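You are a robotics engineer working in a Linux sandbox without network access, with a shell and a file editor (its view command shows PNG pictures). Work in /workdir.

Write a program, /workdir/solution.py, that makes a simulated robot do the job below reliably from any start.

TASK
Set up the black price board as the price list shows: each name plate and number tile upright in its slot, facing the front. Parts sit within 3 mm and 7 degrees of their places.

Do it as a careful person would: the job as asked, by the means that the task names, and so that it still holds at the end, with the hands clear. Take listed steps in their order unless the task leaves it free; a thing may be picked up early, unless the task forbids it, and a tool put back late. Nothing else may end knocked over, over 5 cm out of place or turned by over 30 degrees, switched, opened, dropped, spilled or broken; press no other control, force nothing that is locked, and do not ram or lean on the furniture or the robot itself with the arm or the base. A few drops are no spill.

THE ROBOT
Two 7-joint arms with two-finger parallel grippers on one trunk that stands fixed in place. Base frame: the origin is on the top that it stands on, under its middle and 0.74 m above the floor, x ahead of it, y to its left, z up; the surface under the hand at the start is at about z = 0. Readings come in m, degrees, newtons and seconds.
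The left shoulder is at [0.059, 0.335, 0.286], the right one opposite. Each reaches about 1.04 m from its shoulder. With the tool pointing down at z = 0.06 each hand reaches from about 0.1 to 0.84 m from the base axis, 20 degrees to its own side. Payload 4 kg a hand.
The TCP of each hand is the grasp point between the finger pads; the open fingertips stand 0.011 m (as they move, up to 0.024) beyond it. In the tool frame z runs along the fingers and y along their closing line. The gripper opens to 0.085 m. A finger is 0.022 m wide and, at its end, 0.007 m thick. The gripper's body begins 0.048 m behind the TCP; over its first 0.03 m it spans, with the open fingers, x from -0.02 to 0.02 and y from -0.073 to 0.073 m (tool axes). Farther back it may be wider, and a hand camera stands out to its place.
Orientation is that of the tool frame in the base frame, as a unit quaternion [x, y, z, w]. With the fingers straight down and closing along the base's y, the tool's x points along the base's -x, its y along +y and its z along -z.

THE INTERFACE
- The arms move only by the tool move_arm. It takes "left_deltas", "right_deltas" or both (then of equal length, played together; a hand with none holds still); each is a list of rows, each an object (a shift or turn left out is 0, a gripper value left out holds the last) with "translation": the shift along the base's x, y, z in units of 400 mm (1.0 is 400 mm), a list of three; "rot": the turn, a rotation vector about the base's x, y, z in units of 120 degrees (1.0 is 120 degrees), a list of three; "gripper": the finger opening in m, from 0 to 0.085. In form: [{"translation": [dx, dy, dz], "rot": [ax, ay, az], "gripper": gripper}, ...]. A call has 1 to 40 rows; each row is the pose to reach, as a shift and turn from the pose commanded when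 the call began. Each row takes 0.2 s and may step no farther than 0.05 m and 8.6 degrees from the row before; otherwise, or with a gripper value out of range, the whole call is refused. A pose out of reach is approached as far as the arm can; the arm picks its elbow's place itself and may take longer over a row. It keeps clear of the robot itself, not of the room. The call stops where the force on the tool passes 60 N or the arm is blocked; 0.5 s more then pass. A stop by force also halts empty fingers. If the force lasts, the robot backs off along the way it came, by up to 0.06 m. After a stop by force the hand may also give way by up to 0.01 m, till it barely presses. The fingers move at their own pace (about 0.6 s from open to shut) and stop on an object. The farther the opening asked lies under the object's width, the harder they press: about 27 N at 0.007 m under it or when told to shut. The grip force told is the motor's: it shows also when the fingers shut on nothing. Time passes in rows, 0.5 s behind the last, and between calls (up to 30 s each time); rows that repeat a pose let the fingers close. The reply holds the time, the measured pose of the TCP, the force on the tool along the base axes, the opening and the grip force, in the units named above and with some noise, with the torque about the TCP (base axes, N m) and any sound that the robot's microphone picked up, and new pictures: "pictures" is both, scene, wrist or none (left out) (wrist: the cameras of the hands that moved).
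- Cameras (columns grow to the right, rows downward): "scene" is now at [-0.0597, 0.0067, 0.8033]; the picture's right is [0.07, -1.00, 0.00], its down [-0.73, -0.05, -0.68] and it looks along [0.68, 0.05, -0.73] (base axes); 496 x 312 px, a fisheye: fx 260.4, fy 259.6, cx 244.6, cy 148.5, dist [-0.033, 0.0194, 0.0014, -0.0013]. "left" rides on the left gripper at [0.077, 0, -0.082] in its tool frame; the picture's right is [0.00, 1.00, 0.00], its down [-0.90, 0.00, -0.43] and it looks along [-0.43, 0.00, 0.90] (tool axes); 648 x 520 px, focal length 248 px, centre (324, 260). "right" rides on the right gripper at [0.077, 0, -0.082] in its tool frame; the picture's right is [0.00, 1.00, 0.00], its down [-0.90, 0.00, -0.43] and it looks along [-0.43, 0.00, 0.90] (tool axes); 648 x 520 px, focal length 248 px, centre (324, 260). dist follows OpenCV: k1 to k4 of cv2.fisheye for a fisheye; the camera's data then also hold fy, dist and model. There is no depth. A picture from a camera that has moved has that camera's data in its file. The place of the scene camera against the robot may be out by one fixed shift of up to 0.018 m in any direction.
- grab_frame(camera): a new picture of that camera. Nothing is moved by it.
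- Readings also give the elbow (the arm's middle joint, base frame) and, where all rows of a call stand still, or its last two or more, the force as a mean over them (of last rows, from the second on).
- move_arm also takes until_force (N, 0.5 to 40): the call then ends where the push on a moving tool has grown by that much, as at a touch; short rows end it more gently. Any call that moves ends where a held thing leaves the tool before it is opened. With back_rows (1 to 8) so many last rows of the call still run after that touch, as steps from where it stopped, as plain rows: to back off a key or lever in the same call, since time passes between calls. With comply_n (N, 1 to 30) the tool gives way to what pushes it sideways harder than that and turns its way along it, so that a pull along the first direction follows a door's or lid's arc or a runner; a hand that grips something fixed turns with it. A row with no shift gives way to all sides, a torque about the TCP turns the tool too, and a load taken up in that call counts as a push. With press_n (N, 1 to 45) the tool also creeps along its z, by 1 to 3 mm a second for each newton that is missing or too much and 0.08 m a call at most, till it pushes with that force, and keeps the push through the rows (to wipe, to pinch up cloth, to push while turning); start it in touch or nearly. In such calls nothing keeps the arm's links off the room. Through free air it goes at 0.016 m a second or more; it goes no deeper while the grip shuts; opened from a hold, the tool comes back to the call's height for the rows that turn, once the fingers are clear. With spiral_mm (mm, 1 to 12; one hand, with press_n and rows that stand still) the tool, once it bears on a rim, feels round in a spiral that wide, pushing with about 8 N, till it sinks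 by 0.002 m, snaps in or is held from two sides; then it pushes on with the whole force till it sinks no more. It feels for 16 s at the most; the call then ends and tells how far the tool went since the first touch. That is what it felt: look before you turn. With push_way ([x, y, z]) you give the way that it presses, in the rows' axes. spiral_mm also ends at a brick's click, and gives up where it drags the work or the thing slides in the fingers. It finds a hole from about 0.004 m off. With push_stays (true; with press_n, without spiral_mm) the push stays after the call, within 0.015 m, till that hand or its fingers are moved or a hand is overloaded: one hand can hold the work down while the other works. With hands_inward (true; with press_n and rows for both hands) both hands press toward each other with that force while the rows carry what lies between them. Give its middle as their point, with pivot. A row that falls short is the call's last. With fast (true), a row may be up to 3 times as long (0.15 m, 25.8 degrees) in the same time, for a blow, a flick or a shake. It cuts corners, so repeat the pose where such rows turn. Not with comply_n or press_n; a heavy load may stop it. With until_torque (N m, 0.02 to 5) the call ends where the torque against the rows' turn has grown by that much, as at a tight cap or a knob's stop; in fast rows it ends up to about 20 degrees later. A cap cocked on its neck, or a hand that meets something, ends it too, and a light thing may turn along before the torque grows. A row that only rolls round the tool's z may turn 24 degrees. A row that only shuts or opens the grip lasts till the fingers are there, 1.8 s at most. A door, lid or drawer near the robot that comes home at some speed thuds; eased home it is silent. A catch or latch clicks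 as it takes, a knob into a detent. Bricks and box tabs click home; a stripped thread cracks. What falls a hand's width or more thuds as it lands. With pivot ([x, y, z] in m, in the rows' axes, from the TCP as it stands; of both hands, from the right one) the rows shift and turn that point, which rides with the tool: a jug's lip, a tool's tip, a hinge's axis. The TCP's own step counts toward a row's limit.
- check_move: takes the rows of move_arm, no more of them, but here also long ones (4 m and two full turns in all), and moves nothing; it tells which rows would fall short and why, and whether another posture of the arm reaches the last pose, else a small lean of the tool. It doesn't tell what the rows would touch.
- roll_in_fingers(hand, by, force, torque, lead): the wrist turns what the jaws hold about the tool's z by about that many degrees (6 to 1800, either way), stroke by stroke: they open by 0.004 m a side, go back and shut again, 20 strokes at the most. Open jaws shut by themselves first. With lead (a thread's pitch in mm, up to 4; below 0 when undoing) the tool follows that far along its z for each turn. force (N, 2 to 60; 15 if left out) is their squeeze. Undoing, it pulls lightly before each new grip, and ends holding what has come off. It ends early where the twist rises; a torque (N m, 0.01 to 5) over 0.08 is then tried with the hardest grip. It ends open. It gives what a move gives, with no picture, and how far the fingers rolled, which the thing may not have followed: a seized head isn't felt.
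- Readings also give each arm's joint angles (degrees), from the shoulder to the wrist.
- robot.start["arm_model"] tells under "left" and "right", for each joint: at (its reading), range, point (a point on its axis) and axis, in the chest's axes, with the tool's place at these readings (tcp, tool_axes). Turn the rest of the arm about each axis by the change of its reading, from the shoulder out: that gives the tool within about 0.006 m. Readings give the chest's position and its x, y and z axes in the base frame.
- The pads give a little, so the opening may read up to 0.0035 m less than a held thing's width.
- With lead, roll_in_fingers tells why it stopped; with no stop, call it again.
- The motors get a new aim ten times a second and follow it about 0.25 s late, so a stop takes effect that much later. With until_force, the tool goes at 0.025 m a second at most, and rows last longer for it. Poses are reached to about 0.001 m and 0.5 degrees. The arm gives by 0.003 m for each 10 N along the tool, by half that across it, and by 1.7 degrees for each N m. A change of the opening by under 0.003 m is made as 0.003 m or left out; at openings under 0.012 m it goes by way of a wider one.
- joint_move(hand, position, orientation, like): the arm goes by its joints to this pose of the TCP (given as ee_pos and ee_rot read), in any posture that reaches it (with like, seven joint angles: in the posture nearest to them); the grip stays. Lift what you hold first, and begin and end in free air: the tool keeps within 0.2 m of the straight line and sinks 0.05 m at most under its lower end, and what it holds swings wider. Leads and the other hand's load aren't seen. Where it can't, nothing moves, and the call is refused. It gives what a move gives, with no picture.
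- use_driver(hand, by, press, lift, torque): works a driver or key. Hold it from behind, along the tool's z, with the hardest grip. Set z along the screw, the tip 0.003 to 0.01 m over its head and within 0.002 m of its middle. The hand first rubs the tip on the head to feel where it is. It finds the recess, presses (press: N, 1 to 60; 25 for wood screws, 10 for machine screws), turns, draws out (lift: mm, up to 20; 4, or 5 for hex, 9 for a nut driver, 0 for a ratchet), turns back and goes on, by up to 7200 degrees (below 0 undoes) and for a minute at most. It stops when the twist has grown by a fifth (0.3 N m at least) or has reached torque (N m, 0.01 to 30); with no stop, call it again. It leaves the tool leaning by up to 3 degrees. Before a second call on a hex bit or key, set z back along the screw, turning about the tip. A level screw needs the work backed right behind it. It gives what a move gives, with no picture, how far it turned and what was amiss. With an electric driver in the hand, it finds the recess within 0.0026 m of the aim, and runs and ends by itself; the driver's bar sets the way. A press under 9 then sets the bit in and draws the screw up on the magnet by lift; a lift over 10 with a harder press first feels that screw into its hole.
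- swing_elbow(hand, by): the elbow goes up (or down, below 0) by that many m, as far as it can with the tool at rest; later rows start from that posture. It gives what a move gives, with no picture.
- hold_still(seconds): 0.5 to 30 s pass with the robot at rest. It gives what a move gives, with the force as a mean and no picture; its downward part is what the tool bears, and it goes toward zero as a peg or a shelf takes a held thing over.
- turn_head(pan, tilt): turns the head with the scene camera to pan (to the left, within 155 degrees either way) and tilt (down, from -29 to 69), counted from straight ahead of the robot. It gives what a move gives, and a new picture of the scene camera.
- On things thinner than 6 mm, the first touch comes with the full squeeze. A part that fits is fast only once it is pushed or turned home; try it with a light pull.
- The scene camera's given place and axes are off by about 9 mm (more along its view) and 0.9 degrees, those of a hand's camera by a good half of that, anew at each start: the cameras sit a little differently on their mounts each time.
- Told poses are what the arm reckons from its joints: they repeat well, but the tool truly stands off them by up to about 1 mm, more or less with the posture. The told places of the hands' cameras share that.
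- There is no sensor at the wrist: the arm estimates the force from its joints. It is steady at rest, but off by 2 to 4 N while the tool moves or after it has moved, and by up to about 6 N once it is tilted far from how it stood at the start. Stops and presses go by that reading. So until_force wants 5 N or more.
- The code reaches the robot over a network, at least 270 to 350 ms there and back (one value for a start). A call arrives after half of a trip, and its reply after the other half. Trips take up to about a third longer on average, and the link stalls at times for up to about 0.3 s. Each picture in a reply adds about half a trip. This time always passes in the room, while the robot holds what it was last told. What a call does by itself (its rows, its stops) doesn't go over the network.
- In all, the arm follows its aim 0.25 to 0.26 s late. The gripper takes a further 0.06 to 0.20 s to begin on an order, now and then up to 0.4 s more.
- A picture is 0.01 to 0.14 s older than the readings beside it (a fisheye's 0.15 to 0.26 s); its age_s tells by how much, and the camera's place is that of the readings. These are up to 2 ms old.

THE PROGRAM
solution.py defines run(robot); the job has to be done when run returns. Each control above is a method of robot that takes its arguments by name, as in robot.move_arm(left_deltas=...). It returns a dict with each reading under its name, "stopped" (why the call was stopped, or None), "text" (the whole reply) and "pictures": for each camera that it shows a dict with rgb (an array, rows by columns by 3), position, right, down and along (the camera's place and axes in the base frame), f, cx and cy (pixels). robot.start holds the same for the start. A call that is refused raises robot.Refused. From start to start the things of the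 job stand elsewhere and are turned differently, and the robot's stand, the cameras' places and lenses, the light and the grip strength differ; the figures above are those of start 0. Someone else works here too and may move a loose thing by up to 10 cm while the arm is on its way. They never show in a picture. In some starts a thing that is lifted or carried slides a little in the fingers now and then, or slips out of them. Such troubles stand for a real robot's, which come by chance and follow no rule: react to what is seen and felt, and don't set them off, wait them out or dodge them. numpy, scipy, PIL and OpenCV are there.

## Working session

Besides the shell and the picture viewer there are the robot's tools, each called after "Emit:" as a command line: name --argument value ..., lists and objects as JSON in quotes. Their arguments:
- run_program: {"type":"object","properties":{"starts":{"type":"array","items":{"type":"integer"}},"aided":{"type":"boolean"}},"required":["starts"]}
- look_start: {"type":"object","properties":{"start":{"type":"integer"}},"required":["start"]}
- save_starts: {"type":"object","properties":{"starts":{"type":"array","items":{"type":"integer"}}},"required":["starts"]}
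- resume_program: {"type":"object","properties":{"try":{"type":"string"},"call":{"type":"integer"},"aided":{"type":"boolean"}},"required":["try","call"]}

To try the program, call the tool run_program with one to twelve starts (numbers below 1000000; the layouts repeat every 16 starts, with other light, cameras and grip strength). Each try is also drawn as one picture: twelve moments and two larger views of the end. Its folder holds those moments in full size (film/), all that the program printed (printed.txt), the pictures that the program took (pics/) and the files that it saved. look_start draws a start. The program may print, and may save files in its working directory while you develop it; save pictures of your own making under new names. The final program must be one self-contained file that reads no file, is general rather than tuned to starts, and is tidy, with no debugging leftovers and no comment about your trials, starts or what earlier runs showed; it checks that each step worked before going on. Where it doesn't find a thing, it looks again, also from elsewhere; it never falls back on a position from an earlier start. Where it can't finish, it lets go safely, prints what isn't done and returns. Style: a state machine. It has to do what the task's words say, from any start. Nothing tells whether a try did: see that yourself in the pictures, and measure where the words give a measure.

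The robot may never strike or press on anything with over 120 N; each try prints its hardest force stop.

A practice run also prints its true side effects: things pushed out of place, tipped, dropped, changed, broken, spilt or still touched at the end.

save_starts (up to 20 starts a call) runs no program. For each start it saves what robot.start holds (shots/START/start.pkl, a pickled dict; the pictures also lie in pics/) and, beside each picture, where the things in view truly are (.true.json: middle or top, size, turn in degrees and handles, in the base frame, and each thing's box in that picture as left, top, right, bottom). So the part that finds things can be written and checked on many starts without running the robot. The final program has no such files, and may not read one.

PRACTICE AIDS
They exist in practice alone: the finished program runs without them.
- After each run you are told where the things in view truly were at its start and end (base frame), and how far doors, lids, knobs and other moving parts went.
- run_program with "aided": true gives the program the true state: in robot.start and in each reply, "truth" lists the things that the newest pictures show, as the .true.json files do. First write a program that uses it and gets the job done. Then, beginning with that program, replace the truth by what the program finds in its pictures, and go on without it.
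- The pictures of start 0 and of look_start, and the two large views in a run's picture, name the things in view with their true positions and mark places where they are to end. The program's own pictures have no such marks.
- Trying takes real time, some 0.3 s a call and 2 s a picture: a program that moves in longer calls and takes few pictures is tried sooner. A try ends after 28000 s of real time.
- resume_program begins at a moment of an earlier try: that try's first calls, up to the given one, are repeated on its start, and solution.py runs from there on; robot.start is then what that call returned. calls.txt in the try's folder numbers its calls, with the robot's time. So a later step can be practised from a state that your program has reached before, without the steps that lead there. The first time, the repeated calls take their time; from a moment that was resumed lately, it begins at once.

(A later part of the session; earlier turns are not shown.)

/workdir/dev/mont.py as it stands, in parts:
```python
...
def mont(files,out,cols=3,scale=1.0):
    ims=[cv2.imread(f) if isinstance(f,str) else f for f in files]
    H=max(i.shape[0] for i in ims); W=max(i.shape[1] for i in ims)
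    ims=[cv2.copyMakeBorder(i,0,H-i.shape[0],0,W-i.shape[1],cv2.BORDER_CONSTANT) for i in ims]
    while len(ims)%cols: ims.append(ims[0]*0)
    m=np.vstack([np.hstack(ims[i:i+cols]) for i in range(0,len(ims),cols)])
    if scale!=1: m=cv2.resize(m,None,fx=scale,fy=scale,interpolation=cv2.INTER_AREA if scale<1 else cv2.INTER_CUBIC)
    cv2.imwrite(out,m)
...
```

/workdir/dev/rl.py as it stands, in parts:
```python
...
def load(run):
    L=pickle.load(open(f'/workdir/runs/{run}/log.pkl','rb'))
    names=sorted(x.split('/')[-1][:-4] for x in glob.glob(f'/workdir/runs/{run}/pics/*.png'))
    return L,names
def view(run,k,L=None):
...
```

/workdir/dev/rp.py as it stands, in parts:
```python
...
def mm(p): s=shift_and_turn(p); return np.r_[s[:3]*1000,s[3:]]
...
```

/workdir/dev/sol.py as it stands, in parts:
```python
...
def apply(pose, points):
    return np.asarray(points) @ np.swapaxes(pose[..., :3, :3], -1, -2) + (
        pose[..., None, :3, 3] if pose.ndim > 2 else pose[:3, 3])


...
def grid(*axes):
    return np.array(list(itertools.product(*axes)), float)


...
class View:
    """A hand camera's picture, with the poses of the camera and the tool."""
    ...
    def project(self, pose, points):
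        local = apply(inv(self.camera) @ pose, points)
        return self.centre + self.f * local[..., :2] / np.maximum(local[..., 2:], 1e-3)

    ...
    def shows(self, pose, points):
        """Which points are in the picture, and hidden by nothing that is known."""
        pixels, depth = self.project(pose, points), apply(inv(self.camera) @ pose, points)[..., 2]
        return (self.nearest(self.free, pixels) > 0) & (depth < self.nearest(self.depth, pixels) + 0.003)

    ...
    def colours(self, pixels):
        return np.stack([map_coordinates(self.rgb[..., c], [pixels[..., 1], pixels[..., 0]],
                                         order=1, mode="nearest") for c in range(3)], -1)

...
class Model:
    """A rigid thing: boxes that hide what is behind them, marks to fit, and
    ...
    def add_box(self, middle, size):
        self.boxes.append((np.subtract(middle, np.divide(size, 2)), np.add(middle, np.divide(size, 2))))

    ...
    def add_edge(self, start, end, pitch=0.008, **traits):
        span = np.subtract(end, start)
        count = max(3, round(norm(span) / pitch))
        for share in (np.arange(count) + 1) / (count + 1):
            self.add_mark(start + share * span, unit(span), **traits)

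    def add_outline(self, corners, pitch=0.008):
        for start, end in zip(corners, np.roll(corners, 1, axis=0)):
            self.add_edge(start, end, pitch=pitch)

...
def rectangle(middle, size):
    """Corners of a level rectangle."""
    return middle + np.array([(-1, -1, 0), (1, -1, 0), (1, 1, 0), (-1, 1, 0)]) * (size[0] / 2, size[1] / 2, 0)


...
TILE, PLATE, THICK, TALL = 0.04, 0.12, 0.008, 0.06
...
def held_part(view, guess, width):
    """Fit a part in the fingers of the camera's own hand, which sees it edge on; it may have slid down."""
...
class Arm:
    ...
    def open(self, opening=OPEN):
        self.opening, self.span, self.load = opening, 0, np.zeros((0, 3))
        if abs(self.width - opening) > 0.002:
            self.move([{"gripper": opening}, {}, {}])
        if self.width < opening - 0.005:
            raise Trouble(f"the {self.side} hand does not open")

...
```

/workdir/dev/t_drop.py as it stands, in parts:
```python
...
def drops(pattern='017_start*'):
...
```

```bash
cd /workdir/dev; sed -n 380,720p p3_job.py; cat p8_drop.py p9_debug.py
```

```text
        """A slot that is hard to get at comes first, while there is still room around it."""
        return max(0.8, min(effort(arm, grip, transfer.goal) for arm in self.arms for grip in TOP_GRIPS))

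    def leg(self, source, target):
        """The easiest way to take the part from slot to slot: (cost, arm, grip)."""
        choices = [(max(effort(arm, grip, source), effort(arm, grip, target))
                    + gap(arm.pose, source.pose @ grip) @ (0.2, 0.0002), arm, grip)
                   for arm in self.arms for grip in TOP_GRIPS]
        for cost, arm, grip in self.varied(choices):
            if cost < 5 and self.suits(arm, grip, target) and self.suits(arm, grip, source):
                return cost, arm, grip
        return np.inf, None, None

    def stopovers(self):
        """The free slots where the part can get a new grip, with the cost of the rest of its way from there."""
        goal, toll = self.transfer.goal, 0.5 * (1 + self.transfer.stops)
        free = [slot for slot in self.slots if slot.width == goal.width and not slot.filled and slot is not goal]
        return [(toll + self.leg(slot, goal)[0], slot) for slot in free]

    def choose(self):
        """Take up the next part. If no one grip suits both ends of its way, it stops over in a free slot."""
        if not self.queue:
            return State.INSPECT
        transfer = self.transfer = self.queue[0]
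        self.clear_hands()
        if transfer.goal.filled:
            return State.GIVE_UP
        best, transfer.target = self.leg(transfer.source, transfer.goal), transfer.goal
        for onward, slot in cheapest(self.stopovers()) if best[0] > 0.7 else []:
            if onward < best[0]:
                cost, arm, grip = self.leg(transfer.source, slot)
                if cost + onward < best[0]:
                    best, transfer.target = (cost + onward, arm, grip), slot
        _, transfer.arm, transfer.grip = best
        if transfer.arm is None:
            raise Trouble("no hand reaches both the part and its slot")
        return State.APPROACH

    def approach(self):
        """Bring a hand above the part and see that its stand is still there."""
        transfer = self.transfer
        arm, source = transfer.arm, transfer.source
        if not self.gets_to(arm, aloft(arm, transfer.tool_at(source))):
            raise Trouble("there is no way to the part")
        arm.look()
        self.confirm(arm, source.stand)
        arm.expect(aloft(arm, transfer.tool_at(source)), (0.008, 3))
        return State.PICK

    def pick(self):
        transfer = self.transfer
        arm, source, above = transfer.arm, transfer.source, (0, 0, 0.03)
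        arm.feel_to(transfer.tool_at(source, above))
        arm.look()
        self.confirm(arm, source.stand)
        arm.expect(transfer.tool_at(source, above))
        if not arm.feel_to(transfer.tool_at(source)):
            raise Trouble("the fingers met something above the part")
        arm.expect(transfer.tool_at(source))
        source.filled, transfer.source = False, None
        self.take(arm, source.pose)
        arm.go_to(raised(arm.pose, DEPTH + 0.004), pace=0.005)
        return State.CARRY

    def look_past_part(self):
        """Take a picture, renew the grip and the pose of the stand ahead from it."""
        transfer = self.transfer
        view = transfer.arm.look()
        found = held_part(view, view.tool @ inv(transfer.grip), transfer.width)
        if found.share > 0.58:
            transfer.grip = inv(found.pose) @ view.tool
        elif not transfer.checked:
            raise Trouble("the part does not show between the fingers")
        view.mask(view.tool @ inv(transfer.grip), part_size(transfer.width) + (0.003, 0.003, 0))
        self.confirm(transfer.arm, transfer.target.stand)

    def carry(self):
        """Bring the part above its slot and see that the stand is still there."""
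        transfer = self.transfer
        if not self.gets_to(transfer.arm, at_least(transfer.tool_at(transfer.target), CARRY)):
            raise Trouble("there is no way to the slot")
        self.look_past_part()
        transfer.arm.expect(at_least(transfer.tool_at(transfer.target), CARRY), (0.01, 4))
        return State.AIM

    def aim(self):
        """Right next to the slot, measure both the slot and the part's place in the fingers in one picture."""
        transfer = self.transfer
        arm, target = transfer.arm, transfer.target
        shift = aiming_shift(arm, transfer.grip, target)
        arm.go_to(at_least(transfer.tool_at(target, shift), arm.pose[2, 3]))
        if not arm.feel_to(transfer.tool_at(target, shift)):
            raise Trouble("the part met something above its slot")
        self.look_past_part()
        arm.expect(transfer.tool_at(target, shift), (0.008, 3))
        return State.INSERT

    def insert(self):
        transfer = self.transfer
        arm, target = transfer.arm, transfer.target
        for height in (0.009, 0.007, 0.005):
            if not arm.feel_to(transfer.tool_at(target, (0, 0, DEPTH + height))):
                raise Trouble("the part met something above its slot")
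            part = arm.pose @ inv(transfer.grip)
            if abs(np.radians(yaw_of(inv(target.pose) @ part))) * target.width / 2 < 0.00025:
                break
        foot = (0, 0, -TALL / 2)
        way = apply(target.pose, foot) - apply(part, foot) - (0, 0, 0.001)
        arm.feel_to(frame(way) @ arm.pose, pace=0.0025, force=6)
        if not transfer.seated():
            arm.feel_round()
        if not transfer.seated():
            raise Trouble("the part did not go into its slot")
        return State.RELEASE

    def release(self):
        """Let go, and see that the part stands in its slot."""
        transfer = self.transfer
        arm, target = transfer.arm, transfer.target
        transfer.pose = target.pose
        arm.open()
        arm.rise(PASS)
        if not stands_in(arm.look(), target):
            views = itertools.islice(self.front_views(target.stand, 0.07, (target.stand.width, 0.18), 0.27), 3)
            if not any(stands_in(view, target) for view in views):
                raise Trouble("the part does not stand in its slot")
        target.filled, transfer.source = True, target
        if target is transfer.goal:
            self.queue.remove(transfer)
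        else:
            transfer.stops += 1
        return State.CHOOSE

    # ---- getting back a part that has fallen

    def clear_hands(self):
        """Open the hands that hold nothing, and draw them back from whatever they are at."""
        for arm in self.arms:
            if not arm.holds:
                if gap(arm.pose, self.other(arm).pose)[0] < 0.12 or arm.opening != OPEN:
                    arm.withdraw(0.07)
                    arm.rise(PASS)
                arm.open()

    def seek(self):
        """Look over ever more of the table around where the part was lost, and closely at each sign of it."""
        transfer = self.transfer
        colour = self.wanted[transfer.goal] if transfer.width == PLATE else None
        self.clear_hands()
        views, lost = [], transfer.pose[:3, 3] * (1, 1, 0) + (0, 0, 0.04)
        for radius, count in ((0.1, 3), (0.2, 6), (0.35, 8)):
            for aside in ring(radius, self.random.uniform(0, 360) + np.arange(count) * 360 / count):
                spot = lost + (*aside, 0.12)
                views += self.seeking_views(spot, [-aside / 4], 0.27, 0.2, colour)
            for spot in likely_spots(views, lost, radius + 0.18):
                slants = np.r_[[(0, 0)], ring(0.5, (0, 120, 240, 60, 180, 300)), ring(0.25, (0, 120, 240))]
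                close = list(itertools.islice(self.seeking_views(spot, slants, 0.23, 0.12, colour), 4))
                found = find_part(close, transfer.width, spot) if len(close) > 1 else None
                if found and found.share > 0.55 and found.matched.sum() > 70:
                    transfer.pose = found.pose
                    return State.FETCH
        raise Trouble("the part that has fallen is not to be seen")

    def free_grips(self):
        """The grips for which the fallen part leaves room, the best first: (cost, arm, grip, opening)."""
        part, width = self.transfer.pose, self.transfer.width
        relief, itself = Relief(self.solids(0.008), part[:3, 3]), [(np.eye(4), box(part_size(width)))]
        steep = [(cost + 0.6 * (1 + (part @ grip)[2, 2]) + extra, grip, play)
                 for cost, grip in all_grips(width) if (part @ grip)[2, 2] < -0.3
                 for extra, play in ((0, 0.016), (0.15, 0.007))]
        choices = []
        for cost, grip, play in cheapest(steep):
            if choices and cost > min(choice[0] for choice in choices) + 0.2:
                break
            tool, span = part @ grip, span_of(grip, width)
            points = closing_in(span, span + play)
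            if relief.headroom(apply(tool, points)) > 0.001 and clearance(apply(grip, points), itself) > -0.0005:
                for arm in self.arms:
                    strain = max(arm.strain(tool), self.cramp(arm, at_least(backed(tool, 0.03), CARRY)))
                    choices.append((cost + strain, arm, grip, span + play))
        return self.varied(choices)

    def fetch(self):
        """Pick the fallen part up, by its faces or its edges."""
        transfer = self.transfer
        for _, arm, grip, opening in self.free_grips()[:12]:
            tool = transfer.pose @ grip
            if self.in_reach(arm, tool) and self.gets_to(arm, at_least(backed(tool, 0.03), CARRY)):
                break
        else:
            raise Trouble("no hand can get hold of the part that has fallen")
        view = arm.look()
        view.depth = view.depth_of(self.solids())
        found = fit([view], part_model(transfer.width), transfer.pose, (0.001, 0.001, 0.001, 0.5, 0.5, 0.5))
        if len(found.marks) > 15 and found.share < 0.35:
            raise Trouble("the part is not where it had been")
        arm.open(opening)
        if not (arm.feel_to(backed(tool, 0.03)) and arm.feel_to(tool, pace=0.003, force=6)):
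            arm.expect(tool, (0.0025, 2))
        self.take(arm, transfer.pose)
        arm.feel_to(raised(arm.pose, 0.03), force=15)
        return State.SHOW

    def see_in_hand(self):
        """A picture by the free hand's camera, and the fit of the held part in it."""
        transfer = self.transfer
        holder, view = transfer.arm, self.other(transfer.arm).look()
        view.depth = view.depth_of([(holder.pose, hand_boxes(holder.span))])
        return view, shown_part(view, holder.pose, transfer.grip, transfer.width)

    def placings(self, arm, grip, stations):
        """Where a part can be set down with this grip: (cost, slot)."""
        return [(onward + effort(arm, grip, slot), slot) for onward, slot in stations if by_the_top(grip, slot.width)]

    def show(self):
        """Show the part to the other hand's camera, to see how it sits in the fingers and where its print is."""
        transfer = self.transfer
        holder = transfer.arm
        self.clear_hands()
        for side in (0, 180):
            hand, poses = (transfer.grip, hand_boxes(holder.span)), []
            for slant, roll in itertools.product(ring(0.6, range(0, 360, 60)), range(0, 360, 90)):
                face = frame(turn=(0, 0, side)) @ frame(turn=(90, 0, 0))
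                tool = face @ eye(0.17 * unit(np.array([*-slant, 1])), (*slant, -1), roll)
                points = apply(face, grid(np.linspace(-0.4, 0.4, 5) * transfer.width, np.linspace(-0.02, 0.02, 5), [0.004]))
                hidden = np.mean(first_hit(points, (tool @ MOUNT)[:3, 3] - points, [hand]) < 1)
                if clearance(apply(tool, self.other(holder).outline), [hand]) > 0.03:
                    poses.append((3 * hidden, tool))
            self.meet(holder, transfer.grip, self.varied(poses)[:10])
            view, found = self.see_in_hand()
            if found.share > 0.5:
                upright = printed_way(view, found.pose, transfer.width)
                transfer.grip = inv(found.pose if upright is None else upright) @ holder.pose
                if upright is not None:
                    transfer.checked = True
                    return self.set_out()
        raise Trouble("the print on the part does not show")

    def set_out(self):
        """Choose a slot for the part in the hand, or else a new grip."""
        transfer = self.transfer
        arm, stations = transfer.arm, [(0, transfer.goal), *self.stopovers()]
        limit = min(onward for onward, _ in stations[1:] or stations) + 2
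        for cost, transfer.target in self.varied(self.placings(arm, transfer.grip, stations)):
            if cost < limit and self.suits(arm, transfer.grip, transfer.target):
                return State.CARRY
        return State.HAND_OVER

    def second_grips(self):
        """Grips by the faces that keep clear of the hand that holds the part: (cost, grip)."""
        transfer = self.transfer
        holder, stations = transfer.arm, [(0, transfer.goal), *self.stopovers()]
        boxes = np.r_[hand_boxes(holder.span), hand_boxes(holder.opening)]
        choices = [(cost + min([2.5] + [placing for placing, _ in self.placings(self.other(holder), grip, stations)])
                    + 0.5 * (1 - abs(grip[2, 2])), grip)
                   for cost, grip in all_grips(transfer.width) if span_of(grip, transfer.width) == THICK]
        points = closing_in(THICK, OPEN)
        clear = ((cost, grip) for cost, grip in self.varied(choices)
                 if clearance(apply(grip, points), [(transfer.grip, boxes)]) > 0.003)
        return list(itertools.islice(clear, 8))

    def hand_over(self):
        """Pass the part to the other hand, which takes it by the top if there is room."""
        transfer = self.transfer
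        giver, taker = transfer.arm, self.other(transfer.arm)
        ready = self.meet(giver, transfer.grip, [(cost, backed(grip, 0.1)) for cost, grip in self.second_grips()])
        grip = backed(ready, -0.1)
        _, found = self.see_in_hand()
        if found.share < 0.45 or gap(found.pose, giver.pose @ inv(transfer.grip))[0] > 0.004:
            raise Trouble("the part has moved in the fingers")
        if not (taker.feel_to(backed(found.pose @ grip, 0.03)) and taker.feel_to(found.pose @ grip, force=6)):
            raise Trouble("the hands met before the part was reached")
        self.take(taker, found.pose)
        giver.withdraw(0.08)
        giver.open()
        return self.set_out() if by_the_top(transfer.grip, transfer.width) else State.SHOW

    # ---- the end

    def put_down(self, arm):
        """Lay what a hand holds on a free spot of the table."""
        choices = []
        for x, y, yaw in grid(np.arange(0.12, 0.5, 0.04), np.arange(-0.56, 0.6, 0.04), (0, 120, 240)):
            tool = frame((x, y, 0.07), (0, 0, yaw)) @ DOWN
            room = clearance(apply(tool, arm.outline), self.solids()[1:])
            choices.append((arm.strain(tool) - 20 * min(room, 0.08), tool))
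        for _, tool in cheapest(choices)[:8]:
            if self.gets_to(arm, at_least(tool, 0.3)):
                arm.feel_to(raised(tool, -0.05))
                arm.open(arm.opening)
                return
        raise Trouble("there is no free spot to put the part on")

    def give_up(self):
        """Leave this part and go on with the others."""
        self.clear_hands()
        if self.transfer.arm and self.transfer.arm.holds:
            self.put_down(self.transfer.arm)
        self.queue.remove(self.transfer)
        return State.CHOOSE

    def inspect(self):
        """See from the front that each slot shows what the list does."""
        filled = {slot for slot in self.board.slots if slot.filled}
        for view in self.front_views(self.board, 0.07, (0.36, 0.18), 0.3):
            self.right |= {slot for slot in filled if self.wanted[slot] @ part_look(view, slot.pose, slot.width)
                           > (0.97 if slot.width == PLATE else 0.75)}
            if self.right == filled:
                break
        return State.FINISH

    def finish(self):
        self.clear_hands()
        for arm in self.arms:
            if arm.holds:
                self.put_down(arm)
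            self.park(arm)
        return State.DONE


def run(robot):
    Job(robot).run()

# ==== PRACTICE: let parts fall on purpose
_rng = np.random.default_rng(); _dropped = []
_carry, _read = Job.carry, Job.read
def _let_fall(job):
    t = job.transfer; arm = t.arm
    arm.rise(CARRY); goal = at_least(t.tool_at(t.target), CARRY); f = _rng.uniform(0, 1.2)
    a, b = arm.posture(arm.pose), arm.posture(goal)
    mid, nxt = arm.tool_poses([a + min(f, 1) * (b - a), a + (min(f, 1) + 0.02) * (b - a)])
    job.travel(arm, mid); step = unit(nxt[:3, 3] - mid[:3, 3]) * (1, 1, 0) * 0.012
    if f > 1:
        arm.go_to(t.tool_at(t.target, (0, -0.016, DEPTH + 0.03 + _rng.uniform(0, 0.07)))); step = step * 0
    rows = arm.rows([frame(step * min(k, 5)) @ arm.pose for k in range(1, 11)]); rows[1]["gripper"] = 0.04; rows[6]["gripper"] = 0
    _say("DROP", round(f, 2)); arm.move(rows)
def _drop_carry(job):
    t = job.transfer
    if _DROP and t not in _dropped:
        _dropped.append(t); _let_fall(job)
    return _carry(job)
Job.carry = _drop_carry
def _drop_read(job):
    out = _read(job)
    if _DROP:
        plates, tiles = ([t for t in job.queue if t.width == w and job.urgency(t) < 1] for w in (PLATE, TILE))
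        job.queue = [plates[i] for i in _rng.permutation(len(plates))[:_NP]] + [tiles[i] for i in _rng.permutation(len(tiles))[:_NT]]
    else: job.queue = job.queue[:_NP]
    return out
Job.read = _drop_read


# ==== DEBUG (development builds only)
import time as _time, pickle as _pickle, copy as _copy
np.set_printoptions(precision=2, suppress=True, linewidth=200)
_log = open("debug.txt", "w")
def _say(*a):
    print(*a, file=_log, flush=True)
def _mm(p):
    s = shift_and_turn(p); return np.r_[s[:3] * 1000, s[3:]]
class _Spy:
    def __init__(s, robot):
        s.r, s.start, s.Refused, s.n, s.truth, s.t = robot, robot.start, robot.Refused, 0, {}, 0; s.pics = []; s.all = []
    def __getattr__(s, name):
        def call(**kw):
            if s.n > 1300: raise RuntimeError("too many calls")
            try: out = getattr(s.r, name)(**kw)
            except s.Refused as e: s.n += 1; _say(f"  #{s.n} refused", name, str(e)[:200]); raise
            s.n += 1; s.t = out.get("time_s", s.t)
            side = [h for h in ("left", "right") if h + "_deltas" in kw or kw.get("hand") == h]
            if name == "check_move": _say(f"  #{s.n} check", side, out["text"][:200].replace("\n", " | "))
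            elif name == "grab_frame":
                s.pics.append((s.n, kw["camera"], {k: v for k, v in out.items() if k not in ("pictures", "text")})); _say(f"  #{s.n} pic", kw["camera"], len(s.pics)); s.truth = {t["name"]: t for t in out.get("truth", [])}; s.all = out.get("truth", [])
            else:
                for h in side:
                    _say(f"  #{s.n} t={out['time_s']}", name[:4], h, len(kw.get(h + "_deltas", [])), out[h + "_ee_pos"], "w", out[h + "_width"], "F", out[h + "_contact_force"], "j", np.round(out[h + "_joint angles"]).astype(int), (out["stopped"] or "")[:150], [f"{k}: {v}" for k, v in out.items() if "sound" in k or "heard" in k or "micro" in k] or "")
                    if out["stopped"] and "until_force" not in kw: _say("   STOPPED", out["stopped"][:200])
            return out
        return call
def _wrap(owner, name, after):
    old = getattr(owner, name) if not isinstance(owner, dict) else owner[name]
    def new(*a, **k):
        out = old(*a, **k); after(out, *a, **k); return out
    if isinstance(owner, dict): owner[name] = new
    else: setattr(owner, name, new)
_G = globals(); _job = []; _last = [None]; _events = []
_wrap(_G, "track", lambda f, *a, **k: _fits.append(f.quality))
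_wrap(_G, "fit", lambda f, *a, **k: _last.__setitem__(0, f))
_fits = []
def _after_sight(ok, job, arm, thing):
    t = job.robot.truth.get(thing.name); e = ""
    if t and ok: e = _mm(inv(frame((*t["centre"][:2], 0), (0, 0, t["yaw"]))) @ thing.pose)
    _say("   sight", thing.name, ok, f"q0={_fits[0]:.2f} qmax={max(_fits):.2f} n={len(_fits)}" if _fits else "", np.r_[thing.pose[:2, 3] * 1000, yaw_of(thing.pose)] if ok else "", e); _fits.clear()
_wrap(Workplace, "sight", _after_sight)
_tools, _sights, _state = [], [], [""]
_wrap(Arm, "look", lambda v, arm: (_tools.append(v.tool), setattr(v, "k", len(_tools))))
_old_sight = Workplace.sight
def _sight(job, arm, thing):
    if _tools and arm.view.tool is _tools[-1]:
        _sights.append(dict(k=len(_tools), state=_state[0], name=thing.name, prior=thing.pose, calibrated=arm.calibrated, mount=inv(arm.view.tool) @ arm.view.camera, free=np.packbits(arm.view.free), filled=[s.filled for s in getattr(thing, "slots", [])]))
    return _old_sight(job, arm, thing)
Workplace.sight = _sight
def _event(kind, **k):
    job = _job[0]; t = job.transfer
    _events.append(dict(kind=kind, state=_state[0], k=len(_tools), poses=[x.pose for x in job.things], filled=[s.filled for s in job.slots], readings=dict((k, v) for k, v in job.arms[0].reading.items() if k not in ("pictures", "text", "truth")),
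                        arms=[(a.span, a.opening) for a in job.arms], goal=t and job.slots.index(t.goal), want=t and job.wanted[t.goal], grip=t and t.grip, side=t and t.arm and t.arm.side, lost=t and t.pose, **k))
def _near(p):
    T = [t for t in _job[0].robot.all if t["size"][0] < 0.13]
    if not T: return ""
    t = min(T, key=lambda t: norm(t["centre"] - p[:3, 3])); return f"true {t['name']} d={1000 * norm(t['centre'] - p[:3, 3]):.1f} tilt={t.get('tilt')} z={t.get('foot_top_z')}"
def _f(f): return f"share={f.share:.2f} n={f.matched.sum()}"
_wrap(_G, "held_part", lambda f, view, guess, width: _say("   held", _f(f), _mm(inv(guess) @ f.pose)))
_wrap(_G, "shown_part", lambda f, view, tool, grip, width: (_say("   shown k", view.k, _f(f), _mm(grip @ inv(tool) @ f.pose), _near(f.pose)), _event("shown", tool=tool, found=f.pose)))
_wrap(_G, "printed_way", lambda p, view, pose, width: _say("   printed", None if p is None else _mm(inv(pose) @ p)[3:]))
_wrap(_G, "stands_in", lambda ok, view, slot: (_say("   stands k", view.k, ok, _f(_last[0]), _mm(inv(slot.pose) @ _last[0].pose)), _event("stands", slot=_job[0].slots.index(slot))))
_wrap(_G, "likely_spots", lambda S, views, middle, reach: (_say("   spots", [v.k for v in views], np.round(middle, 3), reach, np.round(np.array(S) * 1000).tolist()), _event("spots", ks=[v.k for v in views], middle=middle, reach=reach)))
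_wrap(_G, "find_part", lambda f, views, width, spot: (_say("   find", [v.k for v in views], _f(f), _mm(f.pose), _near(f.pose)), _event("find", ks=[v.k for v in views], spot=spot, found=f.pose)))
def _gr(g, w): return f"span {span_of(g, w)} tip {np.round(apply(g, (0, 0, .024)) * 1000)} z {np.round(g[:3, 2], 2)} cam {np.round((g @ MOUNT)[:3, 3] * 1000)}"
_wrap(Job, "free_grips", lambda G, job: (_say("   free", len(G), [(round(c, 2), a.side, _gr(g, job.transfer.width), round(o, 3), round(np.degrees(np.arccos(-(job.transfer.pose @ g)[2, 2])))) for c, a, g, o in G[:1]]), _event("free")))
_wrap(Job, "second_grips", lambda G, job: (_say("   second", len(G), [(round(c, 2), _gr(g, job.transfer.width)) for c, g in G[:1]]), _event("second")))
_wrap(Job, "take", lambda o, job, arm, part: _say("   take", arm.side, _gr(job.transfer.grip, job.transfer.width), "w", arm.width))
_wrap(_G, "camera_mount", lambda e, S: _say("   mount", _mm(inv(MOUNT) @ e), "resid", np.array([gap(v.tool @ e @ inv(v.camera) @ p, S[-1][0].tool @ e @ inv(S[-1][0].camera) @ S[-1][1]) * (1000, 1) for v, p in S]).ravel()))
_wrap(_G, "linear_sum_assignment", lambda o, m, **k: _say("   chosen", o[1], m[o], "\n   runner", np.array([np.delete(r, c).max() for r, c in zip(m, o[1])])))
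_wrap(Arm, "feel_to", lambda ok, arm, goal, **k: _say("      err" if ok else "   touch", (arm.pose - goal)[:3, 3] * 1000, _mm(arm.pose @ inv(goal))[3:]))
_wrap(Arm, "feel_round", lambda o, arm: _say("   SPIRAL", [l for l in arm.reading["text"].split("\n") if "first touch" in l or "stopped" in l]))
_old_front = Workplace.front_views
def _front(job, thing, *a):
    for v in _old_front(job, thing, *a):
        if _state[0] == "INSPECT": _say("   likeness k", v.k, np.array([job.wanted[s] @ part_look(v, s.pose, s.width) for s in job.board.slots]))
        yield v
Workplace.front_views = _front
def _sl(s): return s and f"{s.stand.name[:5]}{s.stand.slots.index(s)}"
for _s in State:
    if hasattr(Job, _s.name.lower()):
        def _mk(old, s=_s):
            def new(job):
                t = job.transfer; _state[0] = s.name
                _say(s.name, f"#{job.robot.n} t={job.robot.t} cpu={_time.process_time():.0f}", (_sl(t.source), "->", _sl(t.target), _sl(t.goal), t.arm.side, _gr(t.grip, t.width)) if t and s.name == "APPROACH" else "")
                try: return old(job)
                except Exception as e: _say("TROUBLE", s.name, repr(e)[:300]); raise
            return new
        setattr(Job, _s.name.lower(), _mk(getattr(Job, _s.name.lower())))
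def run(robot):
    spy = _Spy(robot); job = Job(spy); _job.append(job)
    try: job.run()
    finally: _pickle.dump(dict(pics=spy.pics, tools=_tools, sights=_sights, events=_events, mounts={a.side: a.mount for a in job.arms}), open("log.pkl", "wb"))
```

```bash
cd /workdir/dev; cat rl.py rp.py t_s.py t_hand2.py ed.py; ls /workdir /workdir/runs 2>/dev/null | head -80; nproc
```

```text
import pickle
from rp import *
def load(run):
    L=pickle.load(open(f'/workdir/runs/{run}/log.pkl','rb'))
    names=sorted(x.split('/')[-1][:-4] for x in glob.glob(f'/workdir/runs/{run}/pics/*.png'))
    return L,names
def view(run,k,L=None):
    "k-th grab (1-based)"
    L,names=load(run); n,cam,r=L['pics'][k-1]
    names=[x for x in names if not x.startswith('000')]
    if 'tools' in L: tool=L['tools'][k-1]
    else:
        d=pic(run,names[k-1]); C=np.eye(4); C[:3]=np.array([d['right'],d['down'],d['along'],d['position']]).T
        tool=C@inv(MOUNT)
    assert names[k-1].endswith(cam)
    return View(pic(run,names[k-1]),tool,L['mounts'][cam]),r
def true(r,name):
    t=[t for t in r['truth'] if t['name']==name][0]; return frame((*t['centre'][:2],0),(0,0,t['yaw']))
def sight(run,s):
    "view and thing of a logged sighting"
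    L,names=load(run); names=[x for x in names if not x.startswith('000')]
    v=View(pic(run,names[s['k']-1]),L['tools'][s['k']-1],s['mount']); v.free=np.unpackbits(s['free']).reshape(v.free.shape)
    th=[t for t in new_things() if t.name==s['name']][0]; th.pose=s['prior']
    for sl,f in zip(getattr(th,'slots',[]),s['filled']): sl.filled=f
    return v,th
import json,glob,re,sys
from sol import *
from mont import mont
np.set_printoptions(precision=2,suppress=True,linewidth=200)
def mm(p): s=shift_and_turn(p); return np.r_[s[:3]*1000,s[3:]]
def un(six): six=np.array(six,float); return frame(six[:3]/1000,six[3:])
def pic(run,name):
    d=json.load(open(f'/workdir/runs/{run}/pics/{name}.json')); d['rgb']=cv2.imread(f'/workdir/runs/{run}/pics/{name}.png')[...,::-1]; return d
def draw(v,f,z=2):
    im=cv2.resize(v.rgb[...,::-1].astype(np.uint8),None,fx=z,fy=z,interpolation=cv2.INTER_CUBIC)
    for ff in (f if isinstance(f,list) else [f]):
      if len(ff.marks):
        for u,m in zip(v.project(ff.pose,ff.marks[:,:3]),ff.matched): cv2.circle(im,tuple(((u*z+(z-1)/2)*16).astype(int).clip(-9999,99999).tolist()),20,(0,255,0) if m else (0,0,255),-1,cv2.LINE_AA,4)
    return im
from rp import *
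import pickle
P=pickle.load(open('layouts.pkl','rb'))
class R: start=pickle.load(open(f'/workdir/shots/12/start.pkl','rb'))
job=Job(R)
for t,p in zip(job.things,P[12]): t.pose=p
def clr(arm,grip,slot):
    hand = apply(grip, np.r_[hand_points(OPEN, 0.01), hand_points(THICK, 0.01)])
    hand = hand[np.any(np.abs(hand) > part_size(slot.width) / 2 + 0.002, axis=1)]
    shifts = frame([(0, 0, 0), (0, 0, 0.013), aiming_shift(arm, grip, slot)])
    return clearance(apply(slot.pose @ shifts, hand), [slot.stand.solid(), job.price_list.solid()])*1000
s=job.board.slots[3]
for arm in job.arms:
  for g in TOP_GRIPS:
    if g[0,2]>0.3: print(arm.side,np.degrees(np.arcsin(-g[0,2])).round(),'L' if g[0,0]<0 else 'R','%.2f'%effort(arm,g,s),clr(arm,g,s),clr(arm,g,job.board.slots[10]),arm.posture(s.pose@g).round(),arm.posture(at_least(s.pose@g,CARRY)).round())
from rl import *
C=pickle.load(open('hand.pkl','rb'))
def V(c): return View(dict(rgb=c['rgb'],f=248.,cx=324,cy=260),c['tool'],c['mount'])
def held(view,guess,width):
    model=part_model(width)
    start=sweep(view,model,guess,grid([0],np.linspace(-.0024,.0024,25),[0],[0],[0],[0]),False)
    start=sweep(view,model,start,grid(np.linspace(-.003,.003,13),[0],np.arange(-.02,.0021,.0005),[0],np.linspace(-2,2,5),[0]),False)
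    return best_fit(fit(view,model,guess,(.0007,.002,.006,.5,.3,.5),s,False,(2.5,2,2)) for s in (guess,start))
if __name__=='__main__':
  E=[]
  for c in C:
    v=V(c); guess=c['tool']@inv(c['grip']); f=held(v,guess,c['width'])
    tr=apply(inv(guess),c['true'])*1000; e=mm(inv(guess)@f.pose); E.append(np.r_[e[:3]-tr,f.quality])
    if abs(e[2]-tr[2])>2 or abs(e[0]-tr[0])>1.3 or f.quality<.5 or tr[2]<-2: print(c['run'],c['k'],c['width'],c['lean'],'true',tr,'fit',e,'q%.2f'%f.quality,f.matched.sum(),len(f.marks))
  E=np.array(E); print(E.mean(0),E.std(0))
def sub(f, a, b):
    s = open(f).read(); assert s.count(a) == 1, (f, a, s.count(a)); open(f, 'w').write(s.replace(a, b))
def between(f, a, b, new):
    "replace from the start of a up to (not including) b"
    s = open(f).read(); assert s.count(a) == 1, (f, a, s.count(a)); i = s.index(a); j = s.index(b, i + 1); open(f, 'w').write(s[:i] + new + s[j:])
/workdir:
__pycache__
dev
pics
runs
shots
solution.py
start0

/workdir/runs:
002_start11
003_start0
004_start0
005_start10
005_start4
005_start5
006_start0
007_start0
008_start0
009_start0
009_start10
009_start11
009_start4
010_start0
010_start10
010_start11
010_start4
011_start4
012_start0
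012_start10
012_start11
012_start4
013_start1
013_start12
013_start13
013_start14
013_start15
013_start2
013_start3
013_start5
013_start6
013_start7
013_start8
013_start9
014_start16
014_start17
014_start23
014_start28
014_start30
014_start31
015_start28
016_start0
017_start10
017_start13
017_start17
017_start23
017_start4
018_start0
019_start1
019_start28
020_start12
021_start12
022_start12
023_start12
2
```

```bash
cd /workdir/dev; cat t_drop.py t_f.py
```

```text
from rl import *
import os
PL=['brie','swiss','feta','gouda']; TI='zero one one two three four five five six seven eight nine'.split()
def drops(pattern='017_start*'):
    for d in sorted(glob.glob('/workdir/runs/'+pattern)):
        run=os.path.basename(d); L,_=load(run)
        for D in pickle.load(open(d+'/drops.pkl','rb')):
            name=(PL if D['width']>.1 else TI)[D['source']]; D['run']=run; D['name']=name
            T=[t for k in D['ks'] for t in L['pics'][k-1][2]['truth'] if name in t['name']]
            things=new_things()
            for th,p in zip(things,D['poses']): th.pose=p
            for th,f in zip(things,D['filled']):
                for s,x in zip(th.slots,f): s.filled=x
            seats=np.array([(s.stand.pose@s.seat)[:3,3] for th in things[:3] for s in th.slots if s.filled])
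            T=[t for t in T if norm(seats-t['centre'],axis=1).min()>.004]
            D['true']=min(T,key=lambda t:norm(np.subtract(t['centre'],D['where'][:3,3])[:2])) if T else None; D['things']=things
            yield D
if __name__=='__main__':
    ims=[]
    for i,D in enumerate(drops()):
        t=D['true']
        if t is None: print(i,D['run'],D['name'],'not seen',D['ks']); continue
        print(i,D['run'][4:],D['name'],len(D['ks']),'d=%.0f'%(1000*norm(np.subtract(t['centre'],D['where'][:3,3])[:2])),t['centre'],t['size'],t['yaw'],t['tilt'],t['foot_top_z'])
        v,_=view(D['run'],D['ks'][min(1,len(D['ks'])-1)]); u=v.project(np.eye(4),np.array([t['centre']]))[0]
        im=cv2.getRectSubPix(v.rgb[...,::-1].astype(np.uint8),(170,150),tuple(map(float,u))); cv2.putText(im,str(i),(2,14),0,.5,(0,0,255),2); ims.append(im)
    mont(ims,'m.png',8,1.15)
from t_drop import *
import time,os
DD=list(drops())
class R: start=pickle.load(open('/workdir/shots/0/start.pkl','rb'))
def mkjob(D):
    job=Job(R)
    for a,b in zip(job.things,D['things']):
        a.pose=b.pose
        for s,t in zip(getattr(a,'slots',[]),getattr(b,'slots',[])): s.filled=t.filled
    for a in job.arms: a.reading[f'{a.side}_width']=OPEN
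    job.transfer=Transfer(None,[s for s in job.board.slots if s.width==D['width'] and not s.filled][0]); return job
if __name__=='__main__':
  P=pickle.load(open('poses.pkl','rb')) if os.path.exists('poses.pkl') else {}
  for i,D in enumerate(DD):
    job=mkjob(D); c=np.array(D['true']['centre'])
    if i not in P:
        V=[view(D['run'],k)[0] for k in D['ks']]
        for v in V: v.depth=v.depth_of(job.solids()); v.signs=part_signs(v,job.fixtures(),D['want'] if D['width']>.1 else None)
        f=find_part(V,D['width'],c+(0,0,.01)); P[i]=f.pose if norm(f.pose[:3,3]-c)<.004 else None
        if P[i] is None and D['true']['foot_top_z']==[0,.008]: P[i]=frame(c,(0,0,D['true']['yaw']))@frame(turn=(90,0,0))
        pickle.dump(P,open('poses.pkl','wb'))
    if P[i] is None: print(i,'no pose'); continue
    job.transfer.pose=P[i]; t0=time.time(); G=job.free_grips(); t1=time.time(); line=f"{i} {D['name']} tilt {D['true']['tilt']} n={len(G)} {t1-t0:.1f}s"
    if G:
        c,arm,g,o=G[0]; line+=f" cost {c:.2f} {arm.side} span {span_of(g,D['width'])} open {o:.3f} lean {np.degrees(np.arccos(-(P[i]@g)[2,2])):.0f} top {by_the_top(g,D['width'])}"
        arm.span=span_of(g,D['width']); arm.opening=round(o,3); job.transfer.arm=arm
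        if not(by_the_top(g,D['width']) or by_the_top(frame(turn=(0,180,0))@g,D['width'])):
          for T in (np.eye(4),frame(turn=(0,180,0))):
            job.transfer.grip=T@g; S=job.second_grips(); line+=" | %.2f %s %s"%(S[0][0],by_the_top(S[0][1],D['width']),np.round(apply(S[0][1],(0,0,.024))*1000)) if S else ' | none'
          line+=' %.1fs'%(time.time()-t1)
    print(line,flush=True)
```

```bash
cd /workdir/dev; cat > x3.py <<'E'
from t_drop import *
P=pickle.load(open('poses.pkl','rb'))
ims=[]
for i,D in enumerate(drops()):
    if D['true']['foot_top_z']==[0,.008] and P.get(i) is not None:
        pose=P[i]; w=D['width']
        best=None
        for k in D['ks']:
            v=view(D['run'],k)[0]; d=norm(v.camera[:3,3]-pose[:3,3])
            sh=v.shows(pose,grid((-w/2,w/2),[0],(-.03,.03))).all()
            if sh and (best is None or d<best[0]): best=(d,v)
        if best is None: continue
        d,v=best
        side=np.sign(apply(inv(pose),v.camera[:3,3])[1])
        xs=np.arange(-.07,.07,.00025); zs=np.arange(.04,-.04,-.00025)
        pts=np.stack(np.broadcast_arrays(xs[None],side*.004,zs[:,None]),-1)
        im=v.colours(v.project(pose,pts.reshape(-1,3))).reshape(len(zs),len(xs),3)[...,::-1].clip(0,255).astype(np.uint8).copy()
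        for x in (-w/2,w/2):
            for z in (-.03,.03): cv2.circle(im,(int((x+.07)/.00025),int((.04-z)/.00025)),2,(0,0,255),-1)
        cv2.putText(im,f"{i} d={d:.2f}",(2,14),0,.5,(0,0,255),1); ims.append(im)
mont(ims,'m.png',3,1)
print(len(ims))
E
python3 x3.py
```

```text
5
```

View /workdir/dev/m.png

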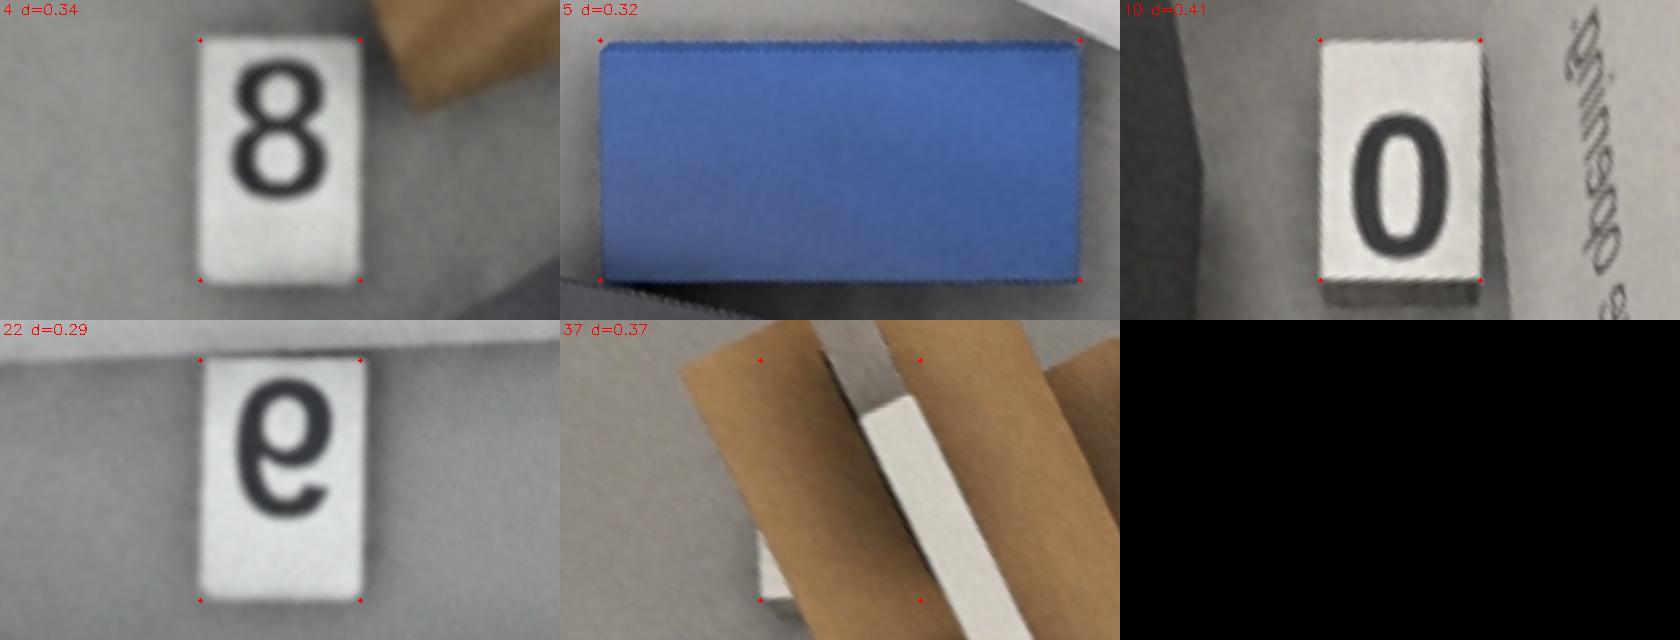

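```bash
cd /workdir/dev; cat > x4.py <<'E'
from rl import *
import sol
C=pickle.load(open('hand.pkl','rb'))
def V(c): return View(dict(rgb=c['rgb'],f=248.,cx=324,cy=260),c['tool'],c['mount'])
Vs=[V(c) for c in C]
def mk(h,ix,iy):
    @lru_cache
    def pm(width):
        width, tall = width - 0.0005, TALL - 0.0005
        model = Model()
        model.add_box((0, 0, h/2), (width, THICK, tall-h))
        top, waist = (rectangle((0, 0, z), (width, THICK)) for z in (tall / 2, h-tall / 2))
        model.add_outline(top, 0.005); model.add_outline(waist, 0.005)
        if h:
            model.add_box((0,0,0),(width-2*ix,THICK-2*iy,tall))
            model.add_outline(rectangle((0,0,-tall/2),(width-2*ix,THICK-2*iy)),0.005)
        for s,e in zip(top,waist): model.add_edge(s,e,pitch=0.006)
        return model
    return pm
print(len(C), Counter((c['width'],c['lean']) for c in C))
for h,ix,iy in ((0,0,0),(.002,.002,.002),(.0025,.0025,.0025),(.003,.002,.002),(.004,.002,.002),(.004,.003,.002)):
    sol.part_model=mk(h,ix,iy); E=[]
    for c,v in zip(C,Vs):
        guess=c['tool']@inv(c['grip']); f=sol.held_part(v,guess,c['width'])
        tr=apply(inv(guess),c['true'])*1000; e=mm(inv(guess)@f.pose); s=np.sign(apply(inv(guess),v.camera[:3,3])[0])
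        E.append(np.r_[(e[:3]-tr)*(s,1,1),f.share,c['width']>.1])
    E=np.array(E)
    for k in (0,1): print(h,ix,iy,'plate' if k else 'tile ',E[E[:,4]==k,:4].mean(0),E[E[:,4]==k,:4].std(0),np.abs(E[E[:,4]==k,:3]).max(0),flush=True)
E
time python3 x4.py
```

```text
128 Counter({(0.04, 0): 55, (0.12, 0): 17, (0.04, -8): 16, (0.04, 8): 15, (0.12, -16): 6, (0.12, -8): 6, (0.12, -24): 5, (0.04, -16): 4, (0.04, -24): 3, (0.04, 16): 1})
0 0 0 tile  [-0.43  0.24  0.08  0.83] [0.75 0.73 0.63 0.05] [2.54 2.14 3.21]
0 0 0 plate [-0.19 -0.05 -0.08  0.85] [0.54 0.43 0.42 0.04] [1.49 1.25 1.18]
0.002 0.002 0.002 tile  [0.34 0.22 0.65 0.83] [0.59 0.71 0.64 0.05] [1.9  2.06 3.33]
0.002 0.002 0.002 plate [ 0.18 -0.05  0.2   0.85] [0.45 0.42 0.39 0.04] [1.3  1.23 0.93]
0.0025 0.0025 0.0025 tile  [0.52 0.23 0.74 0.83] [0.62 0.69 0.62 0.05] [2.09 2.03 2.59]
0.0025 0.0025 0.0025 plate [ 0.29 -0.06  0.26  0.85] [0.48 0.43 0.41 0.04] [1.42 1.22 1.03]
0.003 0.002 0.002 tile  [0.72 0.23 0.88 0.83] [0.64 0.69 0.57 0.05] [2.3  2.02 2.29]
0.003 0.002 0.002 plate [ 0.41 -0.06  0.35  0.84] [0.54 0.42 0.46 0.04] [1.66 1.21 1.36]
0.004 0.002 0.002 tile  [0.99 0.21 1.18 0.82] [0.76 0.69 1.11 0.06] [ 2.74  1.99 10.12]
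0.004 0.002 0.002 plate [ 0.57 -0.06  0.44  0.84] [0.63 0.42 0.56 0.05] [2.18 1.2  1.63]
0.004 0.003 0.002 tile  [1.01 0.21 1.18 0.82] [0.79 0.69 1.11 0.06] [ 3.15  1.99 10.12]
0.004 0.003 0.002 plate [ 0.58 -0.06  0.45  0.84] [0.64 0.42 0.54 0.05] [2.18 1.2  1.63]
real	0m26.029s
user	0m23.291s
sys	0m1.683s
```

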